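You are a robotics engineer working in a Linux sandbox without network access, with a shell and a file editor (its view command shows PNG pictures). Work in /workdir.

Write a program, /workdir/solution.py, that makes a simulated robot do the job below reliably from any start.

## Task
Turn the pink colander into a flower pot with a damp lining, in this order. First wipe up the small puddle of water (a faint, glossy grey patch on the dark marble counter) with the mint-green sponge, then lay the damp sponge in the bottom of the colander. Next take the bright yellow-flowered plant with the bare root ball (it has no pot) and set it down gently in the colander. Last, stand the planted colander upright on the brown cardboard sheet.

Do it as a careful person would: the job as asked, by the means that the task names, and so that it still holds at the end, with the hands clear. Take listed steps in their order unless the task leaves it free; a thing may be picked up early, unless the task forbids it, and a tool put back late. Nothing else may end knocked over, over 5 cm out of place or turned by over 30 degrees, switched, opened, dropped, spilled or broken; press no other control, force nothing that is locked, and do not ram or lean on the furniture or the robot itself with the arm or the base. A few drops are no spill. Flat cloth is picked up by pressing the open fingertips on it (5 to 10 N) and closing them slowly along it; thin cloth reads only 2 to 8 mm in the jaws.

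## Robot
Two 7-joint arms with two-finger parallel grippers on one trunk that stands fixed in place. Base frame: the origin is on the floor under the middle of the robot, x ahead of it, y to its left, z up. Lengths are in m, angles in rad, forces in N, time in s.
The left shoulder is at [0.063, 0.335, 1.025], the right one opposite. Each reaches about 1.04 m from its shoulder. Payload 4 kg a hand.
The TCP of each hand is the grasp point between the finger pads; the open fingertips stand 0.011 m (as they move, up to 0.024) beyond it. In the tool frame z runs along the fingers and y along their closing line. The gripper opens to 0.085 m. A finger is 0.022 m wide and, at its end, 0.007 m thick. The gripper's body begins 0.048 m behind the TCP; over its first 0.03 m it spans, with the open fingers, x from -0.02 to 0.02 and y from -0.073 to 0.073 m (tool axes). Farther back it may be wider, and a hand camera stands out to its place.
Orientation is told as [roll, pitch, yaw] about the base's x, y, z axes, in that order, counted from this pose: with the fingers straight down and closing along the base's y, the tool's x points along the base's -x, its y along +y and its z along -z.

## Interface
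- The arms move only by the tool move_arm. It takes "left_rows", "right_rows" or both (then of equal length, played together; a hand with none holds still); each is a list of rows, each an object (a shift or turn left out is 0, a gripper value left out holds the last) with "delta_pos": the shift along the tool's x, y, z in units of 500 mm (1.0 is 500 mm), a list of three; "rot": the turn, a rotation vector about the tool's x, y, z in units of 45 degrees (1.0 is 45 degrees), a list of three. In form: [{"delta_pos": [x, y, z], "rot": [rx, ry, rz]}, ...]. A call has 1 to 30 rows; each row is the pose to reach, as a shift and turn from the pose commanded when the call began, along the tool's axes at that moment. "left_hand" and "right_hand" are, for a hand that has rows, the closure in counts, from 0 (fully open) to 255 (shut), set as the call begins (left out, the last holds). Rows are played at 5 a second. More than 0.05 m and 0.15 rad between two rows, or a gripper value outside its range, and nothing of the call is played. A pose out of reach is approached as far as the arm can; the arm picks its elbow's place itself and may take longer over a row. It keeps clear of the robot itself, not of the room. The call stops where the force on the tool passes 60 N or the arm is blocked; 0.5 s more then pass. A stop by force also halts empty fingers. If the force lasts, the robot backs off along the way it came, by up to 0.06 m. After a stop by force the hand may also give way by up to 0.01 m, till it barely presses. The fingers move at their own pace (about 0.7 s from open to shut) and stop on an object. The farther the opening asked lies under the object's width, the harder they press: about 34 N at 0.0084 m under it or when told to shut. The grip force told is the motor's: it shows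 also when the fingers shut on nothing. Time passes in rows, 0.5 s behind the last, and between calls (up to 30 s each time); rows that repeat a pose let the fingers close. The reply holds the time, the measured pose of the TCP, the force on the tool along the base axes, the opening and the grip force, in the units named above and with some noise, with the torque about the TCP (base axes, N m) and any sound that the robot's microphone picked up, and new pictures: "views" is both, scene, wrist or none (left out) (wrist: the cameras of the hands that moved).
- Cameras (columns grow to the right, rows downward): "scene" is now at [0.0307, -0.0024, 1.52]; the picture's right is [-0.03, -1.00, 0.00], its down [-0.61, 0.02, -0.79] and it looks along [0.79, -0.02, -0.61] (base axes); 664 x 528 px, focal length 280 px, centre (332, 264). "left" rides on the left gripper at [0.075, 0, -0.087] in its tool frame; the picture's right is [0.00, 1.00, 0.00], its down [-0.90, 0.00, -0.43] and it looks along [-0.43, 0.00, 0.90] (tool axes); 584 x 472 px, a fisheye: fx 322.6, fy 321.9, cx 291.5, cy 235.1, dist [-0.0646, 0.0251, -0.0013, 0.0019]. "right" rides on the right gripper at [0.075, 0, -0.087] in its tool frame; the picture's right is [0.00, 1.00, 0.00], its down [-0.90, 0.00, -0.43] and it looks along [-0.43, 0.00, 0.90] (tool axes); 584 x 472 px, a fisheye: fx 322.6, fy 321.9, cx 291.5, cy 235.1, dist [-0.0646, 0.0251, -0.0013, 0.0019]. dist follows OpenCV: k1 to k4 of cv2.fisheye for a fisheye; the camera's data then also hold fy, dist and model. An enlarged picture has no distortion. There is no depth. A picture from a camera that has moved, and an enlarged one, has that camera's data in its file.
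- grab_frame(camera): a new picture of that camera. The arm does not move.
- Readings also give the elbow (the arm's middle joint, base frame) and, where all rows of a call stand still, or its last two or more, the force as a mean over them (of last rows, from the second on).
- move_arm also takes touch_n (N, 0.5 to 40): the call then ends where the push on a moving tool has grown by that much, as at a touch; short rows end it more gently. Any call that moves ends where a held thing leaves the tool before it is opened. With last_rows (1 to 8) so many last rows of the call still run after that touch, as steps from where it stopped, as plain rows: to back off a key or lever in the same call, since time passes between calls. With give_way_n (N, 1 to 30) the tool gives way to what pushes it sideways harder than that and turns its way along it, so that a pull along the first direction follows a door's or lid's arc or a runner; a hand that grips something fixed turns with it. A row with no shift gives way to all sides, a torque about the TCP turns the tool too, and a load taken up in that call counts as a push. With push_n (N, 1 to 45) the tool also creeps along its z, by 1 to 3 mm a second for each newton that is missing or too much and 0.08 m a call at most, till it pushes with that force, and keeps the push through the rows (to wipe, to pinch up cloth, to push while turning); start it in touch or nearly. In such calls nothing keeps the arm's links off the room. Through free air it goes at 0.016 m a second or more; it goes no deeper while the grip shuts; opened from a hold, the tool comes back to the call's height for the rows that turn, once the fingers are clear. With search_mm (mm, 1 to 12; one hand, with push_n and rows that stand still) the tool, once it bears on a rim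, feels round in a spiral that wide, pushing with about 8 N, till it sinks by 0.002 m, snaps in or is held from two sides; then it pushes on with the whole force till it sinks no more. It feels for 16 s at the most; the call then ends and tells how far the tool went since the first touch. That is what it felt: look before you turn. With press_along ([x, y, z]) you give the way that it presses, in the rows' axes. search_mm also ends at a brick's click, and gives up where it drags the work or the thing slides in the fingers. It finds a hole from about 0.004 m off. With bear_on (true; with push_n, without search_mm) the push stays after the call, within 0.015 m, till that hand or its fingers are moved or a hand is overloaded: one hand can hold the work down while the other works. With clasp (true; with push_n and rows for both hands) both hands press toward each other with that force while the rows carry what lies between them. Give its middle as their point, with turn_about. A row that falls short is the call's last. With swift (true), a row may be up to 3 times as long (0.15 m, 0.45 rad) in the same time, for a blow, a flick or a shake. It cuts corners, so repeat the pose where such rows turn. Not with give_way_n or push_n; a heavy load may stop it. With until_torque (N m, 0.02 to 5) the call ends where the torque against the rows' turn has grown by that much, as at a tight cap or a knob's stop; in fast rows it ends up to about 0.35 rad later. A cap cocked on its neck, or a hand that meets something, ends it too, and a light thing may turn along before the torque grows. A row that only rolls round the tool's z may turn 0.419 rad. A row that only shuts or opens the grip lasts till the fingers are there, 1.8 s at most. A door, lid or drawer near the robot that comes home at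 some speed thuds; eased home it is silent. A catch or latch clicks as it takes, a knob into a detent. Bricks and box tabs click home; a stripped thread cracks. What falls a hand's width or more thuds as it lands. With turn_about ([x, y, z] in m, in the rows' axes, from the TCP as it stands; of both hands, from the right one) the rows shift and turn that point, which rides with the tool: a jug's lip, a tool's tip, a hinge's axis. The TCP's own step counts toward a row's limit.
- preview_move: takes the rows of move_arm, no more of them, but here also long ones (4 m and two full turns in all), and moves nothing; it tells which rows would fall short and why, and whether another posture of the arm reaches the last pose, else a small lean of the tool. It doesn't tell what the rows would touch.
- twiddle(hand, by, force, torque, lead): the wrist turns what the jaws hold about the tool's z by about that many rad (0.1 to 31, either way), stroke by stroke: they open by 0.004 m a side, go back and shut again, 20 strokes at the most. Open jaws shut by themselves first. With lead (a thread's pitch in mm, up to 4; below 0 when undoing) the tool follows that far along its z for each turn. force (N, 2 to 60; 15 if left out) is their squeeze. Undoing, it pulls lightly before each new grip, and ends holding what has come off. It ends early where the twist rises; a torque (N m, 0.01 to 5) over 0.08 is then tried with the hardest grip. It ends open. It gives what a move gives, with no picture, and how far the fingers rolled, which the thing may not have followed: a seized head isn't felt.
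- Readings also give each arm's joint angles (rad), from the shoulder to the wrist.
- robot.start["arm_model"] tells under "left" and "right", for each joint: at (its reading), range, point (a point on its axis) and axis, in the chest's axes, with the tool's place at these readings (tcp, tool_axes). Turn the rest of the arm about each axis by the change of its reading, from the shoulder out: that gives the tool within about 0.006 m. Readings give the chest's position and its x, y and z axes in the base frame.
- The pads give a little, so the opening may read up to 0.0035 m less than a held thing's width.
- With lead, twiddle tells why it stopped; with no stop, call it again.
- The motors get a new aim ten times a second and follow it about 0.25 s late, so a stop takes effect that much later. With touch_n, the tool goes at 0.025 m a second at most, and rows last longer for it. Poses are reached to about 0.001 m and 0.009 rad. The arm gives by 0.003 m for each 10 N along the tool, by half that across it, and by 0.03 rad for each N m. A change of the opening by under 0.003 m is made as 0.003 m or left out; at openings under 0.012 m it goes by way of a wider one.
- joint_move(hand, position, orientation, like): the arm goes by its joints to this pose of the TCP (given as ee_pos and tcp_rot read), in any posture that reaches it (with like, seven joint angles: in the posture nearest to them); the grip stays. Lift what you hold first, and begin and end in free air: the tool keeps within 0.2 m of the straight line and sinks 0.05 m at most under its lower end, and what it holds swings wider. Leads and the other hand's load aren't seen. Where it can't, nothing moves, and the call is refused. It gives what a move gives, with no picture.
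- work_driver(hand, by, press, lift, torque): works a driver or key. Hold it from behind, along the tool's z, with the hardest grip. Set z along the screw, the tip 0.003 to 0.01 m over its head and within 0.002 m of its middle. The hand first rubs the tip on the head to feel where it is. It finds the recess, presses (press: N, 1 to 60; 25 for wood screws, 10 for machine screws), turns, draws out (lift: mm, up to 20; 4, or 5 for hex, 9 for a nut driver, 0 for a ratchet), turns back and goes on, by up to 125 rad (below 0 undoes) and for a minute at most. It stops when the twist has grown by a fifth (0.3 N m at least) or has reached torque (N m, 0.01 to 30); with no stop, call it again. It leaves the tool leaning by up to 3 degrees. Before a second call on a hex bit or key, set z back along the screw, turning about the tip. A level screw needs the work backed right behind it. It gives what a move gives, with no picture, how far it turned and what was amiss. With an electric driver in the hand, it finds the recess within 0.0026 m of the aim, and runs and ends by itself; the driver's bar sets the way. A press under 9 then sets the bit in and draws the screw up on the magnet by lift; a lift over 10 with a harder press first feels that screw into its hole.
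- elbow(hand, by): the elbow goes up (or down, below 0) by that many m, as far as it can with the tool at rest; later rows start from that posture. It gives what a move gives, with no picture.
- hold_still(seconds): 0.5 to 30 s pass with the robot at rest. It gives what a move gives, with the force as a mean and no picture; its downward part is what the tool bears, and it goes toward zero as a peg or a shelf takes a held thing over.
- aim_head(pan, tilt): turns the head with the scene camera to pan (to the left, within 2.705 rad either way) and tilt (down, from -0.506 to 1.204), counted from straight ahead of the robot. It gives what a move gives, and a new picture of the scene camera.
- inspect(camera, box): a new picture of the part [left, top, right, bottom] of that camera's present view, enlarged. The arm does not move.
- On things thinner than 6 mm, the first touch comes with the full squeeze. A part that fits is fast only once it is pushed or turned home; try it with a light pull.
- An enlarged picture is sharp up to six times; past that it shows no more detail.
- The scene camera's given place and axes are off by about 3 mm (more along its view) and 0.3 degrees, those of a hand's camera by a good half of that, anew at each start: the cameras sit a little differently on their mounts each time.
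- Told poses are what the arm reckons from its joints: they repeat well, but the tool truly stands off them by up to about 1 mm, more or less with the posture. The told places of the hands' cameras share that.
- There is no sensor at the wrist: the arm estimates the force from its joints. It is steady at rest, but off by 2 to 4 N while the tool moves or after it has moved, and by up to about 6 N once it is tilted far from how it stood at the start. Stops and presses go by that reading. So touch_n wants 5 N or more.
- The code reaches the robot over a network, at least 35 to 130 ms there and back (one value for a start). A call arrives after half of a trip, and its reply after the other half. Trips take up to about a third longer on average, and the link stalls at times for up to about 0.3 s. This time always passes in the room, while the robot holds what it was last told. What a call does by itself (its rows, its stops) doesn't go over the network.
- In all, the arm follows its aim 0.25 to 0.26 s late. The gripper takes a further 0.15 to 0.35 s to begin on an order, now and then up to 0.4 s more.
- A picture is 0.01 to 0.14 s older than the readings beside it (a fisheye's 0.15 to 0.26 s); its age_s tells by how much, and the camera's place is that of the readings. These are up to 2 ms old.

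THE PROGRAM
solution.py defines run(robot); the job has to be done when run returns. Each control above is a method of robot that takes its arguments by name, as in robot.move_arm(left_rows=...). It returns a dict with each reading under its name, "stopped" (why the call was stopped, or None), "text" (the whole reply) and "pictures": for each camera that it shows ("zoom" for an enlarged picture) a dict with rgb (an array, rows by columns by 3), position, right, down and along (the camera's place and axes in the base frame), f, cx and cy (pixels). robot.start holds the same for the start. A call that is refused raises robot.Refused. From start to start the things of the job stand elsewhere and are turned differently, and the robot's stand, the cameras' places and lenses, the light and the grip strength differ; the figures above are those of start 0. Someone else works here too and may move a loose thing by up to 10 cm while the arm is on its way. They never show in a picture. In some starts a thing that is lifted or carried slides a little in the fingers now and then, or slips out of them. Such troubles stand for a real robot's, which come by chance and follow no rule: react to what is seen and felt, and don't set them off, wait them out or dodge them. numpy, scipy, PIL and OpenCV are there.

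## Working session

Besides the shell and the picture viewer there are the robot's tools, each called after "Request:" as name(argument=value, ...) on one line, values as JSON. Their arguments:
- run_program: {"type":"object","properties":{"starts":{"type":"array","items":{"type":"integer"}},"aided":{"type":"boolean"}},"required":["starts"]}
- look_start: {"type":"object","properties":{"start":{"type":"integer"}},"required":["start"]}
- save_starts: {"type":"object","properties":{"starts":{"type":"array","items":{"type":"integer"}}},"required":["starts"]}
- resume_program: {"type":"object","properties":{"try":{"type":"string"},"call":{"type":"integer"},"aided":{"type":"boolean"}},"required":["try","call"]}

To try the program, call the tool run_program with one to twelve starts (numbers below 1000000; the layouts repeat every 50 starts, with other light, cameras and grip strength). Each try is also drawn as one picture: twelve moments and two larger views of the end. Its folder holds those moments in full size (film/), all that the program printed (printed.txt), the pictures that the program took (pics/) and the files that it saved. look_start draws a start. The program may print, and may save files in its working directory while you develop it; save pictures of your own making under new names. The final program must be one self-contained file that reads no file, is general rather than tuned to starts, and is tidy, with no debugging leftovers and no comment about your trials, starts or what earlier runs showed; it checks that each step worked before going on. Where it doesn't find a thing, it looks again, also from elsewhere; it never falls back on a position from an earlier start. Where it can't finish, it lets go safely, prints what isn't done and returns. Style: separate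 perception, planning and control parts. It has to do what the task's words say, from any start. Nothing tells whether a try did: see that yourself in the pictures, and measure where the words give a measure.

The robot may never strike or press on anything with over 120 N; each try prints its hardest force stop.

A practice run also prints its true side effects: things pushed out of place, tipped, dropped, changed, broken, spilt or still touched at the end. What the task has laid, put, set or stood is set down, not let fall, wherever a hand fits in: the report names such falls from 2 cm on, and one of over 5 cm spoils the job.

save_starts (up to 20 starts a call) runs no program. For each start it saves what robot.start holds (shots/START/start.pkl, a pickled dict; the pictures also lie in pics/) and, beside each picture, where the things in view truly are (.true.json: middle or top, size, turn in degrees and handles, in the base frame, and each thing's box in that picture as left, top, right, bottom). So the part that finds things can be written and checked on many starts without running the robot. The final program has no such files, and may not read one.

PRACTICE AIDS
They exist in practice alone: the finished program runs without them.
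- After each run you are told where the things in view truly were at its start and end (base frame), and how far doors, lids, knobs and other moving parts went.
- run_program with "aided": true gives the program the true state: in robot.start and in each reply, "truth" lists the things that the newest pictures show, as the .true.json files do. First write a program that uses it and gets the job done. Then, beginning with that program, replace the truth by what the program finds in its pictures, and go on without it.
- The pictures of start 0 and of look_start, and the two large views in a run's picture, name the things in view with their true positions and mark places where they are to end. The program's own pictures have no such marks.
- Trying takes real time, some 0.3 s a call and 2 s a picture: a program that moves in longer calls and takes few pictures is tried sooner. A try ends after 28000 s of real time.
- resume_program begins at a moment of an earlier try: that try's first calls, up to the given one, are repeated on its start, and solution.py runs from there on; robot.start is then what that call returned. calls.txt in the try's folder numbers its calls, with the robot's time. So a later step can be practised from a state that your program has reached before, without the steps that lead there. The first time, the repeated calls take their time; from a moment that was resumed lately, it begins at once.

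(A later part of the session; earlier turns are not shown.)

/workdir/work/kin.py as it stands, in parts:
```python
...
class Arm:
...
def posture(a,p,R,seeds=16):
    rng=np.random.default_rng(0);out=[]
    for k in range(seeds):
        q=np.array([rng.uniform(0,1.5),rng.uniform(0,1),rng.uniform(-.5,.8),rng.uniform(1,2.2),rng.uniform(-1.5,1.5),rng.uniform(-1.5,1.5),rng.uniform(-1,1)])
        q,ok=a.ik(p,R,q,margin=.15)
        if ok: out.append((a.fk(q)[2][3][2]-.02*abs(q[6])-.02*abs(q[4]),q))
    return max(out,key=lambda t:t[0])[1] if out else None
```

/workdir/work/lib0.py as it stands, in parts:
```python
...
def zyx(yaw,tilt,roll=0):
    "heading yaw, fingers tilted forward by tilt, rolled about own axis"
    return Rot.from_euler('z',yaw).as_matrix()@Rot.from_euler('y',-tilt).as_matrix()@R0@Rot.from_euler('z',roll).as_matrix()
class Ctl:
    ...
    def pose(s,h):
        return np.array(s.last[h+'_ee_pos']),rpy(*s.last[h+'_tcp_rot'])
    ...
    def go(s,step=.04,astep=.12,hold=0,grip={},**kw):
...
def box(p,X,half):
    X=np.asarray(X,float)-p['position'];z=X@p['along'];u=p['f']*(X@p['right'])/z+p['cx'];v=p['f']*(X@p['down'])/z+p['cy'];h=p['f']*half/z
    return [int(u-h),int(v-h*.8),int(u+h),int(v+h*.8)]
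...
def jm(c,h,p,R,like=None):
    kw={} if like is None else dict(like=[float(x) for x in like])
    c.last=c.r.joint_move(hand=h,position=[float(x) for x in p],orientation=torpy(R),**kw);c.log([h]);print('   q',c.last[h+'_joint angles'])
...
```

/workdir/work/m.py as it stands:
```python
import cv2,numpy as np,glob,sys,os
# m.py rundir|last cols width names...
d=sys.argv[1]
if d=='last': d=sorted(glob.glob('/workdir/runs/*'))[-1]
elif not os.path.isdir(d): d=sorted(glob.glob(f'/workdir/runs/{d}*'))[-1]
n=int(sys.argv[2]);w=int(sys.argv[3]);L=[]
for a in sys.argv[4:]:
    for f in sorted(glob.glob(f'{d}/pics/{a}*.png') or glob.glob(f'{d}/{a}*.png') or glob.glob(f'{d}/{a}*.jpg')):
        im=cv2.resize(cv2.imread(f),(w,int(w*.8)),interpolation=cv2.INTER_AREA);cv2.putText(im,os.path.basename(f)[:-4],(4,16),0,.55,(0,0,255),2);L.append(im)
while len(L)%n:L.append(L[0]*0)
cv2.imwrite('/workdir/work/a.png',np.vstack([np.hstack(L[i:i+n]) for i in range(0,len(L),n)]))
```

Request:
run_program(starts=[8,24,20,22], aided=true)

```text
start 8: the program ran to its end; ended at 89 s after 45 calls; force stops 0; side effects: none; picture: runs/012_start8/film.png
truly, at the start (base frame, m): mint sponge middle [0.5, -0.37, 0.922]; colander middle [0.469, -0.07, 0.976], turned -109.0 degrees; yellow kalanchoe middle [0.634, 0.395, 1.023], turned 108.0 degrees; spray card top [0.86, 0.098, 0.913], turned -178.0 degrees
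truly, at the end (base frame, m): mint sponge middle [0.5, -0.37, 0.922]; colander middle [0.469, -0.07, 0.976], turned -109.0 degrees; yellow kalanchoe middle [0.526, 0.272, 1.023], turned 176.0 degrees; spray card top [0.86, 0.098, 0.913], turned -178.0 degrees; nursery pot middle [0.514, 0.585, 0.958], turned 90.0 degrees; red holiday cactus middle [0.687, 0.587, 1.028], turned 90.0 degrees; nursery pot middle [0.636, 0.585, 0.958], turned 90.0 degrees; cream kalanchoe middle [0.501, 0.698, 1.032], turned 90.0 degrees; scrap cardboard sheet middle [0.86, 0.098, 0.912], turned -178.0 degrees; nursery pot middle [0.514, 0.696, 0.958], turned 90.0 degrees
truly, parts that move: plant mister trigger turns from 0 (shut) to 20 (open) degrees: -0 at the start, -0 to -0 on the way, -0 at the end
   q [-0.199, -0.086, 0.658, 1.262, 0.054, 1.946, 0.876]
   q [1.299, 0.665, 0.489, 1.384, -0.449, -0.328, 0.12]
0.084  in: ax [5 0 4] rel 105 tilt 0 w0.0851 g0.2 Fz7.5   shut: ax [ 1 -2 13] rel 102 tilt 0 w0.024 g34.3 Fz8.5   up: ax [ 1 -1 13] rel 101 tilt 1 w0.024 g33.4 Fz3.6   out: ax [12 -2 81] rel 102 tilt 0 w0.0848 g0.1 Fz1.7 
0.092  in: ax [-2 -1  1] rel 102 tilt 0 w0.0848 g0.1 Fz4.1   shut: ax [ 0 -1  2] rel 83 tilt 1 w0.0208 g36.0 Fz4.1   up: ax [ 0 -1  1] rel 83 tilt 1 w0.0208 g36.7 Fz0.3   out: ax [-2 24 -7] rel 94 tilt 9 w0.0851 g0.0 Fz0.1 
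0.1  in: ax [-2 24 -7] rel 94 tilt 9 w0.0851 g0.0 Fz0.3   shut: ax [-1 -2  5] rel 84 tilt 5 w0.0211 g36.3 Fz2.2   up: ax [-1 -2  6] rel 84 tilt 5 w0.0211 g36.4 Fz-0.5   out: ax [ -9 -28   4] rel 77 tilt 15 w0.0851 g0.0 Fz0.7 
0.11  in: ax [ -8 -28   4] rel 77 tilt 15 w0.0851 g0.0 Fz1.5   shut: ax [-8 -7 16] rel 91 tilt 13 w0.0413 g36.1 Fz3.6   up: ax [-8 -8 16] rel 91 tilt 13 w0.0413 g35.9 Fz0.1   out: ax [-25 -21  29] rel 80 tilt 20 w0.0851 g0.2 Fz3.4 
0.12  in: ax [-28 -21  37] rel 82 tilt 0 w0.0851 g0.7 Fz3.5   shut: ax [-22   4  53] rel 62 tilt 15 w0.0163 g21.0 Fz6.0   up: ax [-32  18  53] rel 92 tilt 13 w0.0109 g2.4 Fz3.1 stopped in row 4 (right hand): the held thing left  out: ax [-29  33  83] rel 61 tilt 0 w0.0848 g0.1 Fz3.2 
0.13  in: ax [-39   1  10] rel 46 tilt 0 w0.0848 g0.3 Fz3.4   shut: ax [-39  -1  16] rel 39 tilt 1 w0.0675 g33.8 Fz4.7   up: ax [-38   0  15] rel 38 tilt 7 w0.0659 g34.5 Fz-0.6   out: ax [-37   6  69] rel 46 tilt 0 w0.0848 g0.0 Fz3.2

start 24: the program ran to its end; ended at 65 s after 31 calls; force stops 0; side effects: none; picture: runs/012_start24/film.png
truly, at the start (base frame, m): mint sponge middle [0.5, -0.37, 0.922]; colander middle [0.513, -0.061, 0.976], turned 20.0 degrees; yellow kalanchoe middle [0.632, 0.379, 1.023], turned 17.0 degrees; spray card top [0.882, -0.101, 0.913], turned 89.0 degrees
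truly, at the end (base frame, m): mint sponge middle [0.5, -0.37, 0.922]; colander middle [0.513, -0.061, 0.976], turned 20.0 degrees; yellow kalanchoe middle [0.633, 0.317, 0.955], turned -35.0 degrees; spray card top [0.882, -0.101, 0.913], turned 89.0 degrees; nursery pot middle [0.514, 0.585, 0.958], turned 90.0 degrees; red holiday cactus middle [0.687, 0.587, 1.028], turned 90.0 degrees; nursery pot middle [0.636, 0.585, 0.958], turned 90.0 degrees; cream kalanchoe middle [0.501, 0.698, 1.032], turned 90.0 degrees; nursery pot middle [0.514, 0.696, 0.958], turned 90.0 degrees
truly, parts that move: plant mister trigger turns from 0 (shut) to 20 (open) degrees: -0 at the start, -0 to -0 on the way, -0 at the end
   q [-0.215, -0.086, 0.642, 1.264, 0.054, 1.944, 0.874]
   q [1.276, 0.6, 0.456, 1.496, -0.36, -0.387, 0.068]
0.084  in: ax [ 5 -1  3] rel 199 tilt 0 w0.0853 g0.5 Fz0.8   shut: ax [ 1  0 11] rel 202 tilt 3 w0.034 g34.8 Fz3.9   up: ax [ 1  0 12] rel 202 tilt 3 w0.034 g34.4 Fz0.9   out: ax [ 4  9 19] rel 207 tilt 0 w0.0853 g0.2 Fz3.2 
0.092  in: ax [ -1 -12   8] rel 193 tilt 2 w0.0853 g0.3 Fz-1.3   shut: ax [ 1 -2 29] rel 226 tilt 3 w0.0183 g20.6 Fz-0.9   up: ax [ 1 -3 29] rel 226 tilt 3 w0.0183 g20.4 Fz-3.1   out: ax [ -1 -41  26] rel 170 tilt 6 w0.0853 g0.0 Fz-1.9 
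0.1  in: ax [ -8 -32  20] rel 216 tilt 0 w0.0853 g0.1 Fz-0.7   shut: ax [-4 -8 36] rel 209 tilt 9 w0.0144 g17.5 Fz0.7   up: ax [-4 -8 36] rel 209 tilt 9 w0.0144 g17.4 Fz-5.8   out: ax [-13  30  33] rel 236 tilt 14 w0.0853 g0.1 Fz-1.3 
0.11  in: ax [-78  72 107] rel 134 tilt 87 w0.0853 g0.0 Fz-0.8   shut: ax [-82  44  90] rel 257 tilt 81 w0.0136 g0.1 Fz0.1   up: ax [-94  45  91] rel 257 tilt 81 w0.0136 g0.1 Fz-1.9   out: ax [-82  45 161] rel 257 tilt 81 w0.0848 g0.1 Fz-0.8

start 20: the program ran to its end; ended at 90 s after 45 calls; force stops 0; side effects: none; picture: runs/012_start20/film.png
truly, at the start (base frame, m): mint sponge middle [0.5, -0.32, 0.922]; colander middle [0.477, 0.022, 0.976], turned 170.0 degrees; yellow kalanchoe middle [0.61, 0.364, 1.023], turned -145.0 degrees; spray card top [0.876, 0.121, 0.913], turned -84.0 degrees
truly, at the end (base frame, m): mint sponge middle [0.5, -0.32, 0.922]; colander middle [0.477, 0.022, 0.976], turned 170.0 degrees; yellow kalanchoe middle [0.477, 0.297, 1.023], turned -97.0 degrees; spray card top [0.876, 0.121, 0.913], turned -84.0 degrees; nursery pot middle [0.514, 0.635, 0.958], turned 90.0 degrees; cream kalanchoe middle [0.501, 0.748, 1.032], turned 90.0 degrees
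   q [-0.147, -0.094, 0.695, 1.269, 0.065, 1.943, 0.864]
   q [1.293, 0.557, 0.367, 1.562, -0.534, -0.459, 0.278]
0.084  in: ax [6 1 0] rel 11 tilt 0 w0.0852 g0.7 Fz3.4   shut: ax [3 0 7] rel 18 tilt 1 w0.0329 g25.8 Fz5.6   up: ax [ 3 -1  7] rel 18 tilt 3 w0.0329 g25.1 Fz-2.2   out: ax [  7 -10  63] rel 348 tilt 0 w0.0847 g0.1 Fz2.6 
0.092  in: ax [-1 -1  0] rel 348 tilt 0 w0.0847 g0.1 Fz2.0   shut: ax [ 1 -1  3] rel 360 tilt 1 w0.0367 g25.9 Fz1.8   up: ax [1 0 3] rel 360 tilt 1 w0.0367 g25.7 Fz-1.5   out: ax [ -3 -24  -9] rel 360 tilt 7 w0.0852 g0.0 Fz-0.2 
0.1  in: ax [ -3 -24  -8] rel 360 tilt 8 w0.0852 g0.0 Fz-0.3   shut: ax [1 0 2] rel 3 tilt 2 w0.0367 g25.4 Fz1.8   up: ax [1 0 2] rel 3 tilt 1 w0.0367 g25.7 Fz-1.5   out: ax [ -2 -24 -10] rel 5 tilt 5 w0.0852 g0.1 Fz-1.7 
0.11  in: ax [ -2 -25 -10] rel 5 tilt 6 w0.0852 g0.0 Fz-0.7   shut: ax [1 0 1] rel 20 tilt 2 w0.0324 g26.1 Fz2.9   up: ax [ 1 -1  1] rel 20 tilt 1 w0.0324 g25.9 Fz-0.1   out: ax [-22 -26  47] rel 295 tilt 4 w0.0852 g0.0 Fz3.2 
0.12  in: ax [-30  -5  12] rel 335 tilt 1 w0.0852 g0.0 Fz3.7   shut: ax [-24  -2  32] rel 318 tilt 4 w0.0691 g0.0 Fz3.4 stopped in row 2 (right hand): the held thing left  up: ax [-23  10  36] rel 320 tilt 8 w0.0408 g26.0 Fz0.8   out: ax [-28  26 102] rel 328 tilt 0 w0.0852 g0.1 Fz2.8 
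0.13  in: ax [-40  -2   8] rel 339 tilt 2 w0.0852 g0.1 Fz1.7   shut: ax [-34  12  30] rel 325 tilt 11 w0.0439 g25.8 Fz1.1   up: ax [-34  12  30] rel 325 tilt 11 w0.0439 g25.8 Fz-2.3   out: ax [-39  23  82] rel 319 tilt 0 w0.0852 g0.0 Fz2.3

start 22: the program ran to its end; ended at 89 s after 45 calls; force stops 0; side effects: colander is still touched; picture: runs/012_start22/film.png
truly, at the start (base frame, m): mint sponge middle [0.45, -0.32, 0.922]; colander middle [0.412, 0.079, 0.976], turned 86.0 degrees; yellow kalanchoe middle [0.594, 0.372, 1.023], turned -55.0 degrees; spray card top [0.805, 0.046, 0.913], turned -83.0 degrees
truly, at the end (base frame, m): mint sponge middle [0.45, -0.32, 0.922]; colander middle [0.226, -0.145, 0.788], turned -64.0 degrees; yellow kalanchoe middle [0.506, 0.28, 1.023], turned -95.0 degrees; spray card top [0.805, 0.046, 0.913], turned -83.0 degrees; nursery pot middle [0.464, 0.635, 0.958], turned 90.0 degrees; cream kalanchoe middle [0.451, 0.748, 1.032], turned 90.0 degrees; nursery pot middle [0.464, 0.746, 0.958], turned 90.0 degrees; red holiday cactus middle [0.637, 0.637, 1.028], turned 90.0 degrees; nursery pot middle [0.586, 0.635, 0.958], turned 90.0 degrees
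truly, parts that move: plant mister trigger turns from 0 (shut) to 20 (open) degrees: -0 at the start, -0 to -0 on the way, -0 at the end
   q [-0.108, -0.096, 0.728, 1.267, 0.066, 1.943, 0.859]
   q [1.312, 0.529, 0.351, 1.606, -0.578, -0.487, 0.325]
0.084  in: ax [-5  2  6] rel 289 tilt 3 w0.0851 g0.1 Fz2.5   shut: ax [-1  3 13] rel 272 tilt 5 w0.0252 g23.4 Fz3.5   up: ax [-2  3 15] rel 272 tilt 6 w0.0252 g23.8 Fz2.8   out: ax [  2 -32   6] rel 255 tilt 1 w0.0851 g0.0 Fz6.8 
0.092  in: ax [ -1 -27   3] rel 265 tilt 4 w0.0851 g0.1 Fz3.6   shut: ax [ 0  4 10] rel 275 tilt 4 w0.0292 g20.9 Fz5.8   up: ax [ 0  4 11] rel 274 tilt 4 w0.0292 g20.6 Fz0.8   out: ax [ -3 -29  11] rel 254 tilt 8 w0.0851 g0.1 Fz1.8 
0.1  in: ax [ -8 -23   7] rel 255 tilt 12 w0.0851 g0.1 Fz6.2   shut: ax [-4  4 10] rel 265 tilt 8 w0.0328 g21.8 Fz0.8   up: ax [-4  4 10] rel 266 tilt 7 w0.0328 g21.3 Fz0.9   out: ax [-5 27 16] rel 305 tilt 16 w0.0848 g0.1 Fz2.9 
0.11  in: ax [-19  34  24] rel 322 tilt 0 w0.0848 g0.1 Fz4.4   shut: ax [-17  18  36] rel 337 tilt 1 w0.0419 g24.5 Fz4.0   up: ax [-18  18  37] rel 336 tilt 1 w0.0419 g24.8 Fz0.1   out: ax [-17  18 107] rel 334 tilt 0 w0.0851 g0.1 Fz4.2 
0.12  in: ax [-30   0   5] rel 342 tilt 0 w0.0851 g0.0 Fz3.7   shut: ax [-30   0   6] rel 343 tilt 0 w0.0832 g24.8 Fz5.1   up: ax [-30   0   6] rel 343 tilt 1 w0.0832 g24.4 Fz-0.2   out: ax [-29  -3  76] rel 335 tilt 0 w0.0851 g0.1 Fz2.9 
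0.13  in: ax [-39   0  11] rel 347 tilt 2 w0.0851 g0.3 Fz4.8   shut: ax [-36  12  30] rel 326 tilt 8 w0.0452 g24.5 Fz4.7 stopped in row 1 (right hand): the held thing left  up: ax [-36  12  30] rel 326 tilt 8 w0.0452 g24.8 Fz1.4   out: ax [-39  22  84] rel 317 tilt 0 w0.0851 g0.1 Fz2.3
```

```bash
cd /workdir; cat > work/e1.py <<'E'
def run(robot):
    c=Ctl(robot);c.log=lambda h:None
    p,R=c.pose('right');print(p)
    A=Arm(robot.start,'left')
    robot.inspect(camera='scene',box=box(robot.grab_frame(camera='scene')['pictures']['scene'],p,.12))
    robot.grab_frame(camera='right')
    for hd,d,el in ((-35,.15,25),(-15,.15,30)):
        G=zyx(np.radians(hd),np.radians(90-el),0);a=G[:,2]
        x=p-d*a+[0,0,.01]
        q=posture(A,x+[0,0,.15],G);print(q)
        try:
            if hd==-35: jm(c,'left',x+[0,0,.15],G,q)
        except Exception as e: print(e)
        c.go(left=(x,G),step=.02,hold=2,views='wrist');print(c.pose('left')[0],x)
        robot.inspect(camera='left',box=[160,120,424,340])
E
cat work/lib0.py work/kin.py work/e1.py > solution.py; sed -n 15,18p runs/012_start20/calls.txt
```

```text
15 37.3 s move_arm
16 39.5 s move_arm
17 41.0 s move_arm
18 42.2 s move_arm
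```

Request:
resume_program(try="012_start20", call=17, aided=true)

```text
start 20: the program ran to its end; ended at 53 s after 8 calls; force stops 0; side effects: kalanchoe yellow is still touched; picture: runs/013_start20/film.png
truly, at the start (base frame, m): mint sponge middle [0.5, -0.32, 0.922]; colander middle [0.477, 0.022, 0.976], turned 170.0 degrees; yellow kalanchoe middle [0.61, 0.364, 1.023], turned -145.0 degrees; spray card top [0.876, 0.121, 0.913], turned -84.0 degrees
truly, at the end (base frame, m): mint sponge middle [0.5, -0.32, 0.922]; colander middle [0.477, 0.022, 0.976], turned 170.0 degrees; yellow kalanchoe middle [0.526, 0.333, 1.027], turned -138.0 degrees; spray card top [0.876, 0.121, 0.913], turned -84.0 degrees; nursery pot middle [0.514, 0.635, 0.958], turned 90.0 degrees; red holiday cactus middle [0.687, 0.637, 1.028], turned 90.0 degrees; nursery pot middle [0.636, 0.635, 0.958], turned 90.0 degrees; scrap cardboard sheet middle [0.876, 0.121, 0.912], turned -84.0 degrees; cream kalanchoe middle [0.501, 0.748, 1.032], turned 90.0 degrees; kitchen scale middle [0.89, 0.53, 0.919], turned 90.0 degrees; nursery pot middle [0.514, 0.746, 0.958], turned 90.0 degrees; flower box middle [0.575, 0.746, 0.979], turned 90.0 degrees; pink holiday cactus middle [0.684, 0.745, 1.043], turned 90.0 degrees; nursery pot middle [0.636, 0.746, 0.958], turned 90.0 degrees
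[0.5396 0.3269 1.0063]
[-1.15420061 -0.06793213 -0.10197245  1.91031023 -1.1332054   1.53955905
 -1.28495838]
   q [-1.096, -0.073, -0.047, 1.916, -1.134, 1.532, -1.288]
[0.428  0.4054 1.0788] [0.42823942 0.40487552 1.07969274]
[-0.76295875 -0.43320984  0.02680686  2.03957697 -0.98662996  1.10453188
 -1.81761115]
[0.4146 0.3607 1.0919] [0.41412255 0.36052158 1.0913    ]
```

```bash
cd /workdir; d=$(ls -d runs/*|tail -1); ls $d/pics | grep png | tr '\n' ' '; python3 work/m.py last 2 720 '*zoom' '*[1-9]_right';python3 -c "
import cv2;a=cv2.imread('work/a.png');cv2.imwrite('work/a.png',(255*(a/255)**.55).astype('uint8'))"
```

```text
025_scene.png 026_zoom.png 027_right.png 030_left.png 031_zoom.png 032_left.png 033_zoom.png 
```

View /workdir/work/a.png

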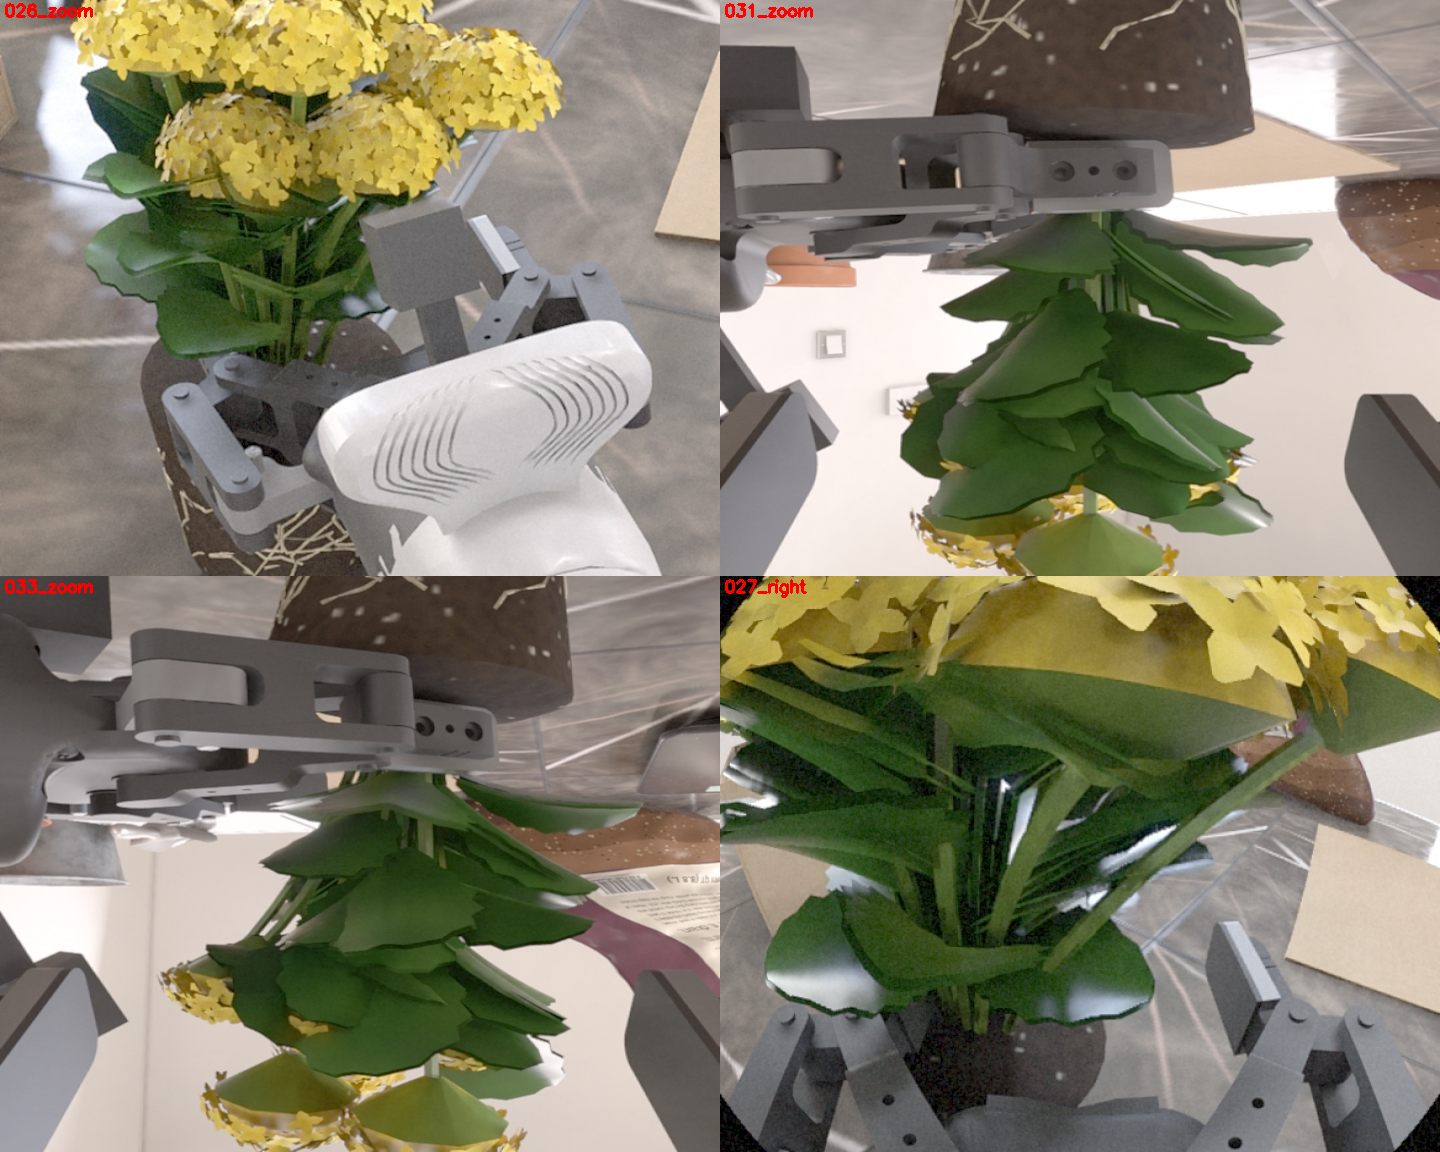

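```bash
cd /workdir; cat > work/e1.py <<'E'
def axis(c):
    for t in c.last['truth']:
        if t['name']=='yellow kalanchoe':
            y=np.radians(t['yaw']);return np.array(t['centre'])+Rot.from_euler('z',y).apply([.002,-.0096,-.071]),t['yaw'],t['tilt']
def run(robot):
    c=Ctl(robot);c.log=lambda h:None
    A=Arm(robot.start,'right')
    jm(c,'left',[.22,.55,1.25],zyx(0,0,np.pi),[0,0,0,1.3,0,1.8,0])
    robot.aim_head(pan=0.3,tilt=.8)
    home,_,_=axis(c)
    H0,H1=np.radians(25),np.radians(55);TH=np.radians(70)
    G=zyx(np.radians(42),TH,np.pi);a=G[:,2]
    p=home-.1*a+[0,0,.2];q=posture(A,p,G)
    jm(c,'right',p,G,q)
    def rep(tag):
        x,y,t=axis(c);p,R=c.pose('right');d=R.T@(x-p);L=c.last
        print(f" {tag}:{np.round(d*1000).astype(int)} r{(np.degrees(np.arctan2(-R[1,2],-R[0,2]))-y)%360:.0f} t{t}"+(f" w{L['right_grip_width']} g{L['right_gripper_force']}" if tag in('shut','moved') else '')+(L['stopped'] or '')[:50],end='')
        return t
    for k in range(6):
        G=zyx(H0,TH,np.pi);a=G[:,2];pl,_,_=axis(c);pl[2]=.952
        c.go(right=(pl-.07*a,G),step=.03)
        c.go(right=(pl,G),step=.01,hold=1);rep('in')
        c.go(right=(None,None),grip={'right':45},hold=3);rep('shut')
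        c.go(right=(pl+[0,0,.018],G),step=.006);rep('up')
        G=zyx(H1,TH-np.radians(15),np.pi)
        c.go(right=(home+[0,0,.02],G),step=.02,astep=.08,hold=2);rep('moved')
        c.go(right=(home+[0,0,.0075],G),step=.004)
        c.go(right=(None,None),grip={'right':0},hold=3);rep('open')
        c.go(right=(home+[0,0,.0075]-.09*G[:,2],G),step=.008);t=rep('out');print(' off',np.round((axis(c)[0]-home)*1000))
        if t>20:break
E
cat work/lib0.py work/kin.py work/e1.py > solution.py
```

```text
(no output)
```

Request:
run_program(starts=[8,24], aided=true)

```text
start 8: the program ran to its end; ended at 114 s after 51 calls; force stops 0; side effects: none; picture: runs/014_start8/film.png
truly, at the start (base frame, m): mint sponge middle [0.5, -0.37, 0.922]; colander middle [0.469, -0.07, 0.976], turned -109.0 degrees; yellow kalanchoe middle [0.634, 0.395, 1.023], turned 108.0 degrees; spray card top [0.86, 0.098, 0.913], turned -178.0 degrees
truly, at the end (base frame, m): mint sponge middle [0.5, -0.37, 0.922]; colander middle [0.469, -0.07, 0.976], turned -109.0 degrees; yellow kalanchoe middle [0.651, 0.389, 1.023], turned -108.0 degrees; spray card top [0.86, 0.098, 0.913], turned -178.0 degrees; red holiday cactus middle [0.687, 0.587, 1.028], turned 90.0 degrees; nursery pot middle [0.636, 0.585, 0.958], turned 90.0 degrees; nursery pot middle [0.514, 0.585, 0.958], turned 90.0 degrees; kitchen scale middle [0.89, 0.48, 0.919], turned 90.0 degrees; pink holiday cactus middle [0.684, 0.695, 1.043], turned 90.0 degrees; flower box middle [0.575, 0.696, 0.979], turned 90.0 degrees; nursery pot middle [0.636, 0.696, 0.958], turned 90.0 degrees; scrap cardboard sheet middle [0.86, 0.098, 0.912], turned -178.0 degrees; cream kalanchoe middle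 [0.501, 0.698, 1.032], turned 90.0 degrees; nursery pot middle [0.514, 0.696, 0.958], turned 90.0 degrees; plant mister middle [0.86, 0.66, 1.022], turned -110.0 degrees; plant mister trigger middle [0.87, 0.689, 1.09], turned to -0.0 degrees (shut 0.0, open 20.0)
truly, parts that move: plant mister trigger turns from 0 (shut) to 20 (open) degrees: -0 at the start, -0 to -0 on the way, -0 at the end
   q [-0.199, -0.087, 0.654, 1.265, 0.058, 1.944, 0.873]
   q [1.265, 0.667, 0.511, 1.164, -0.026, 0.175, -0.302]
 in:[2 0 8] r100 t0 shut:[ 3 -3  8] r99 t0 w0.0795 g32.3 up:[ 2 -3  8] r99 t0 moved:[13 -2 23] r99 t15 w0.0795 g31.9 open:[12 -3 23] r98 t14 out:[-7  0 90] r104 t0 off [-3. -3.  0.]
 in:[0 1 0] r71 t0 shut:[0 0 1] r71 t0 w0.0808 g34.7 up:[0 0 2] r71 t0 moved:[11  0 16] r71 t15 w0.0808 g34.9 open:[ 9  3 14] r71 t14 out:[-17   0  79] r69 t0 off [-11. -15.   0.]
 in:[4 0 0] r41 t0 shut:[3 3 0] r42 t0 w0.0795 g29.9 up:[3 4 0] r42 t1 moved:[12  3 17] r43 t15 w0.0795 g30.1 open:[ 5  1 10] r45 t11 out:[-12   1  86] r41 t0 off [ -5. -10.   0.]
 in:[1 3 4] r18 t0 shut:[0 4 5] r18 t0 w0.0813 g34.9 up:[0 5 5] r19 t0 moved:[ 9  5 21] r19 t15 w0.0813 g35.1 open:[ 4  6 13] r19 t10 out:[-11   5  88] r18 t0 off [-1. -9.  0.]
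 in:[2 4 4] r358 t0 shut:[2 6 5] r359 t0 w0.0808 g34.1 up:[1 6 5] r359 t0 moved:[ 9  5 22] r359 t15 w0.0808 g34.2 open:[ 0  8 11] r1 t8 out:[-10   6  86] r1 t0 off [ -0. -11.   0.]
 in:[3 4 4] r340 t0 shut:[3 6 5] r340 t0 w0.0803 g34.4 up:[3 6 5] r340 t0 moved:[ 9  6 22] r340 t15 w0.0803 g33.7 open:[ 6  9 18] r341 t13 out:[-11   4  87] r343 t0 off [ -1. -10.   0.]

start 24: the program ran to its end; ended at 118 s after 51 calls; force stops 0; side effects: none; picture: runs/014_start24/film.png
truly, at the start (base frame, m): mint sponge middle [0.5, -0.37, 0.922]; colander middle [0.513, -0.061, 0.976], turned 20.0 degrees; yellow kalanchoe middle [0.632, 0.379, 1.023], turned 17.0 degrees; spray card top [0.882, -0.101, 0.913], turned 89.0 degrees
truly, at the end (base frame, m): mint sponge middle [0.5, -0.37, 0.922]; colander middle [0.513, -0.061, 0.976], turned 20.0 degrees; yellow kalanchoe middle [0.644, 0.356, 1.023], turned -145.0 degrees; spray card top [0.882, -0.101, 0.913], turned 89.0 degrees; red holiday cactus middle [0.687, 0.587, 1.028], turned 90.0 degrees; nursery pot middle [0.636, 0.585, 0.958], turned 90.0 degrees; nursery pot middle [0.514, 0.585, 0.958], turned 90.0 degrees; kitchen scale middle [0.89, 0.48, 0.919], turned 90.0 degrees; pink holiday cactus middle [0.684, 0.695, 1.043], turned 90.0 degrees; flower box middle [0.575, 0.696, 0.979], turned 90.0 degrees; nursery pot middle [0.636, 0.696, 0.958], turned 90.0 degrees; cream kalanchoe middle [0.501, 0.698, 1.032], turned 90.0 degrees; nursery pot middle [0.514, 0.696, 0.958], turned 90.0 degrees; plant mister middle [0.86, 0.66, 1.022], turned -110.0 degrees
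truly, parts that move: plant mister trigger turns from 0 (shut) to 20 (open) degrees: -0 at the start, -0 to -0 on the way, -0 at the end
   q [-0.215, -0.086, 0.642, 1.264, 0.054, 1.944, 0.874]
   q [1.293, 0.604, 0.548, 1.288, -0.15, 0.117, -0.164]
 in:[ 2 -5  3] r182 t0 shut:[ 2 -6  4] r181 t0 w0.0812 g36.7 up:[ 1 -6  5] r181 t0 moved:[11 -5 21] r182 t15 w0.0812 g35.4 open:[ 9 -7 21] r181 t15 out:[-11  -5  87] r182 t0 off [-9. -5.  0.]
 in:[ 1 -3  4] r143 t0 shut:[ 1 -5  5] r142 t0 w0.0812 g36.0 up:[ 0 -6  6] r142 t0 moved:[10 -6 22] r141 t15 w0.0812 g35.1 open:[ 4 -9 13] r143 t9 out:[-15  -7  81] r154 t0 off [-15.  -9.   0.]
 in:[ 0 -2  5] r117 t0 shut:[ 0 -4  6] r117 t0 w0.0808 g34.0 up:[-1 -4  6] r117 t0 moved:[11 -5 22] r116 t16 w0.0808 g34.3 open:[10 -4 21] r116 t15 out:[-9 -5 85] r117 t0 off [-9. -6.  0.]
 in:[2 0 3] r87 t2 shut:[ 2 -2  4] r86 t1 w0.0804 g32.0 up:[ 3 -2  4] r86 t2 moved:[13 -2 20] r86 t17 w0.0804 g32.3 open:[13 -1 18] r86 t16 out:[-13  -3  85] r87 t0 off [-9. -8.  0.]
 in:[-1  1  2] r58 t0 shut:[0 1 2] r58 t0 w0.0808 g33.9 up:[0 1 3] r58 t1 moved:[ 9  1 18] r59 t15 w0.0808 g34.3 open:[ 7  1 14] r58 t13 out:[-12   0  83] r40 t0 off [ -7. -11.   0.]
 in:[2 2 5] r20 t0 shut:[1 4 6] r21 t0 w0.0808 g34.3 up:[1 5 6] r21 t1 moved:[ 9  5 22] r21 t15 w0.0808 g34.2 open:[ 2  4 14] r21 t10 out:[-7  5 88] r20 t0 off [ 0. -8.  0.]
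```

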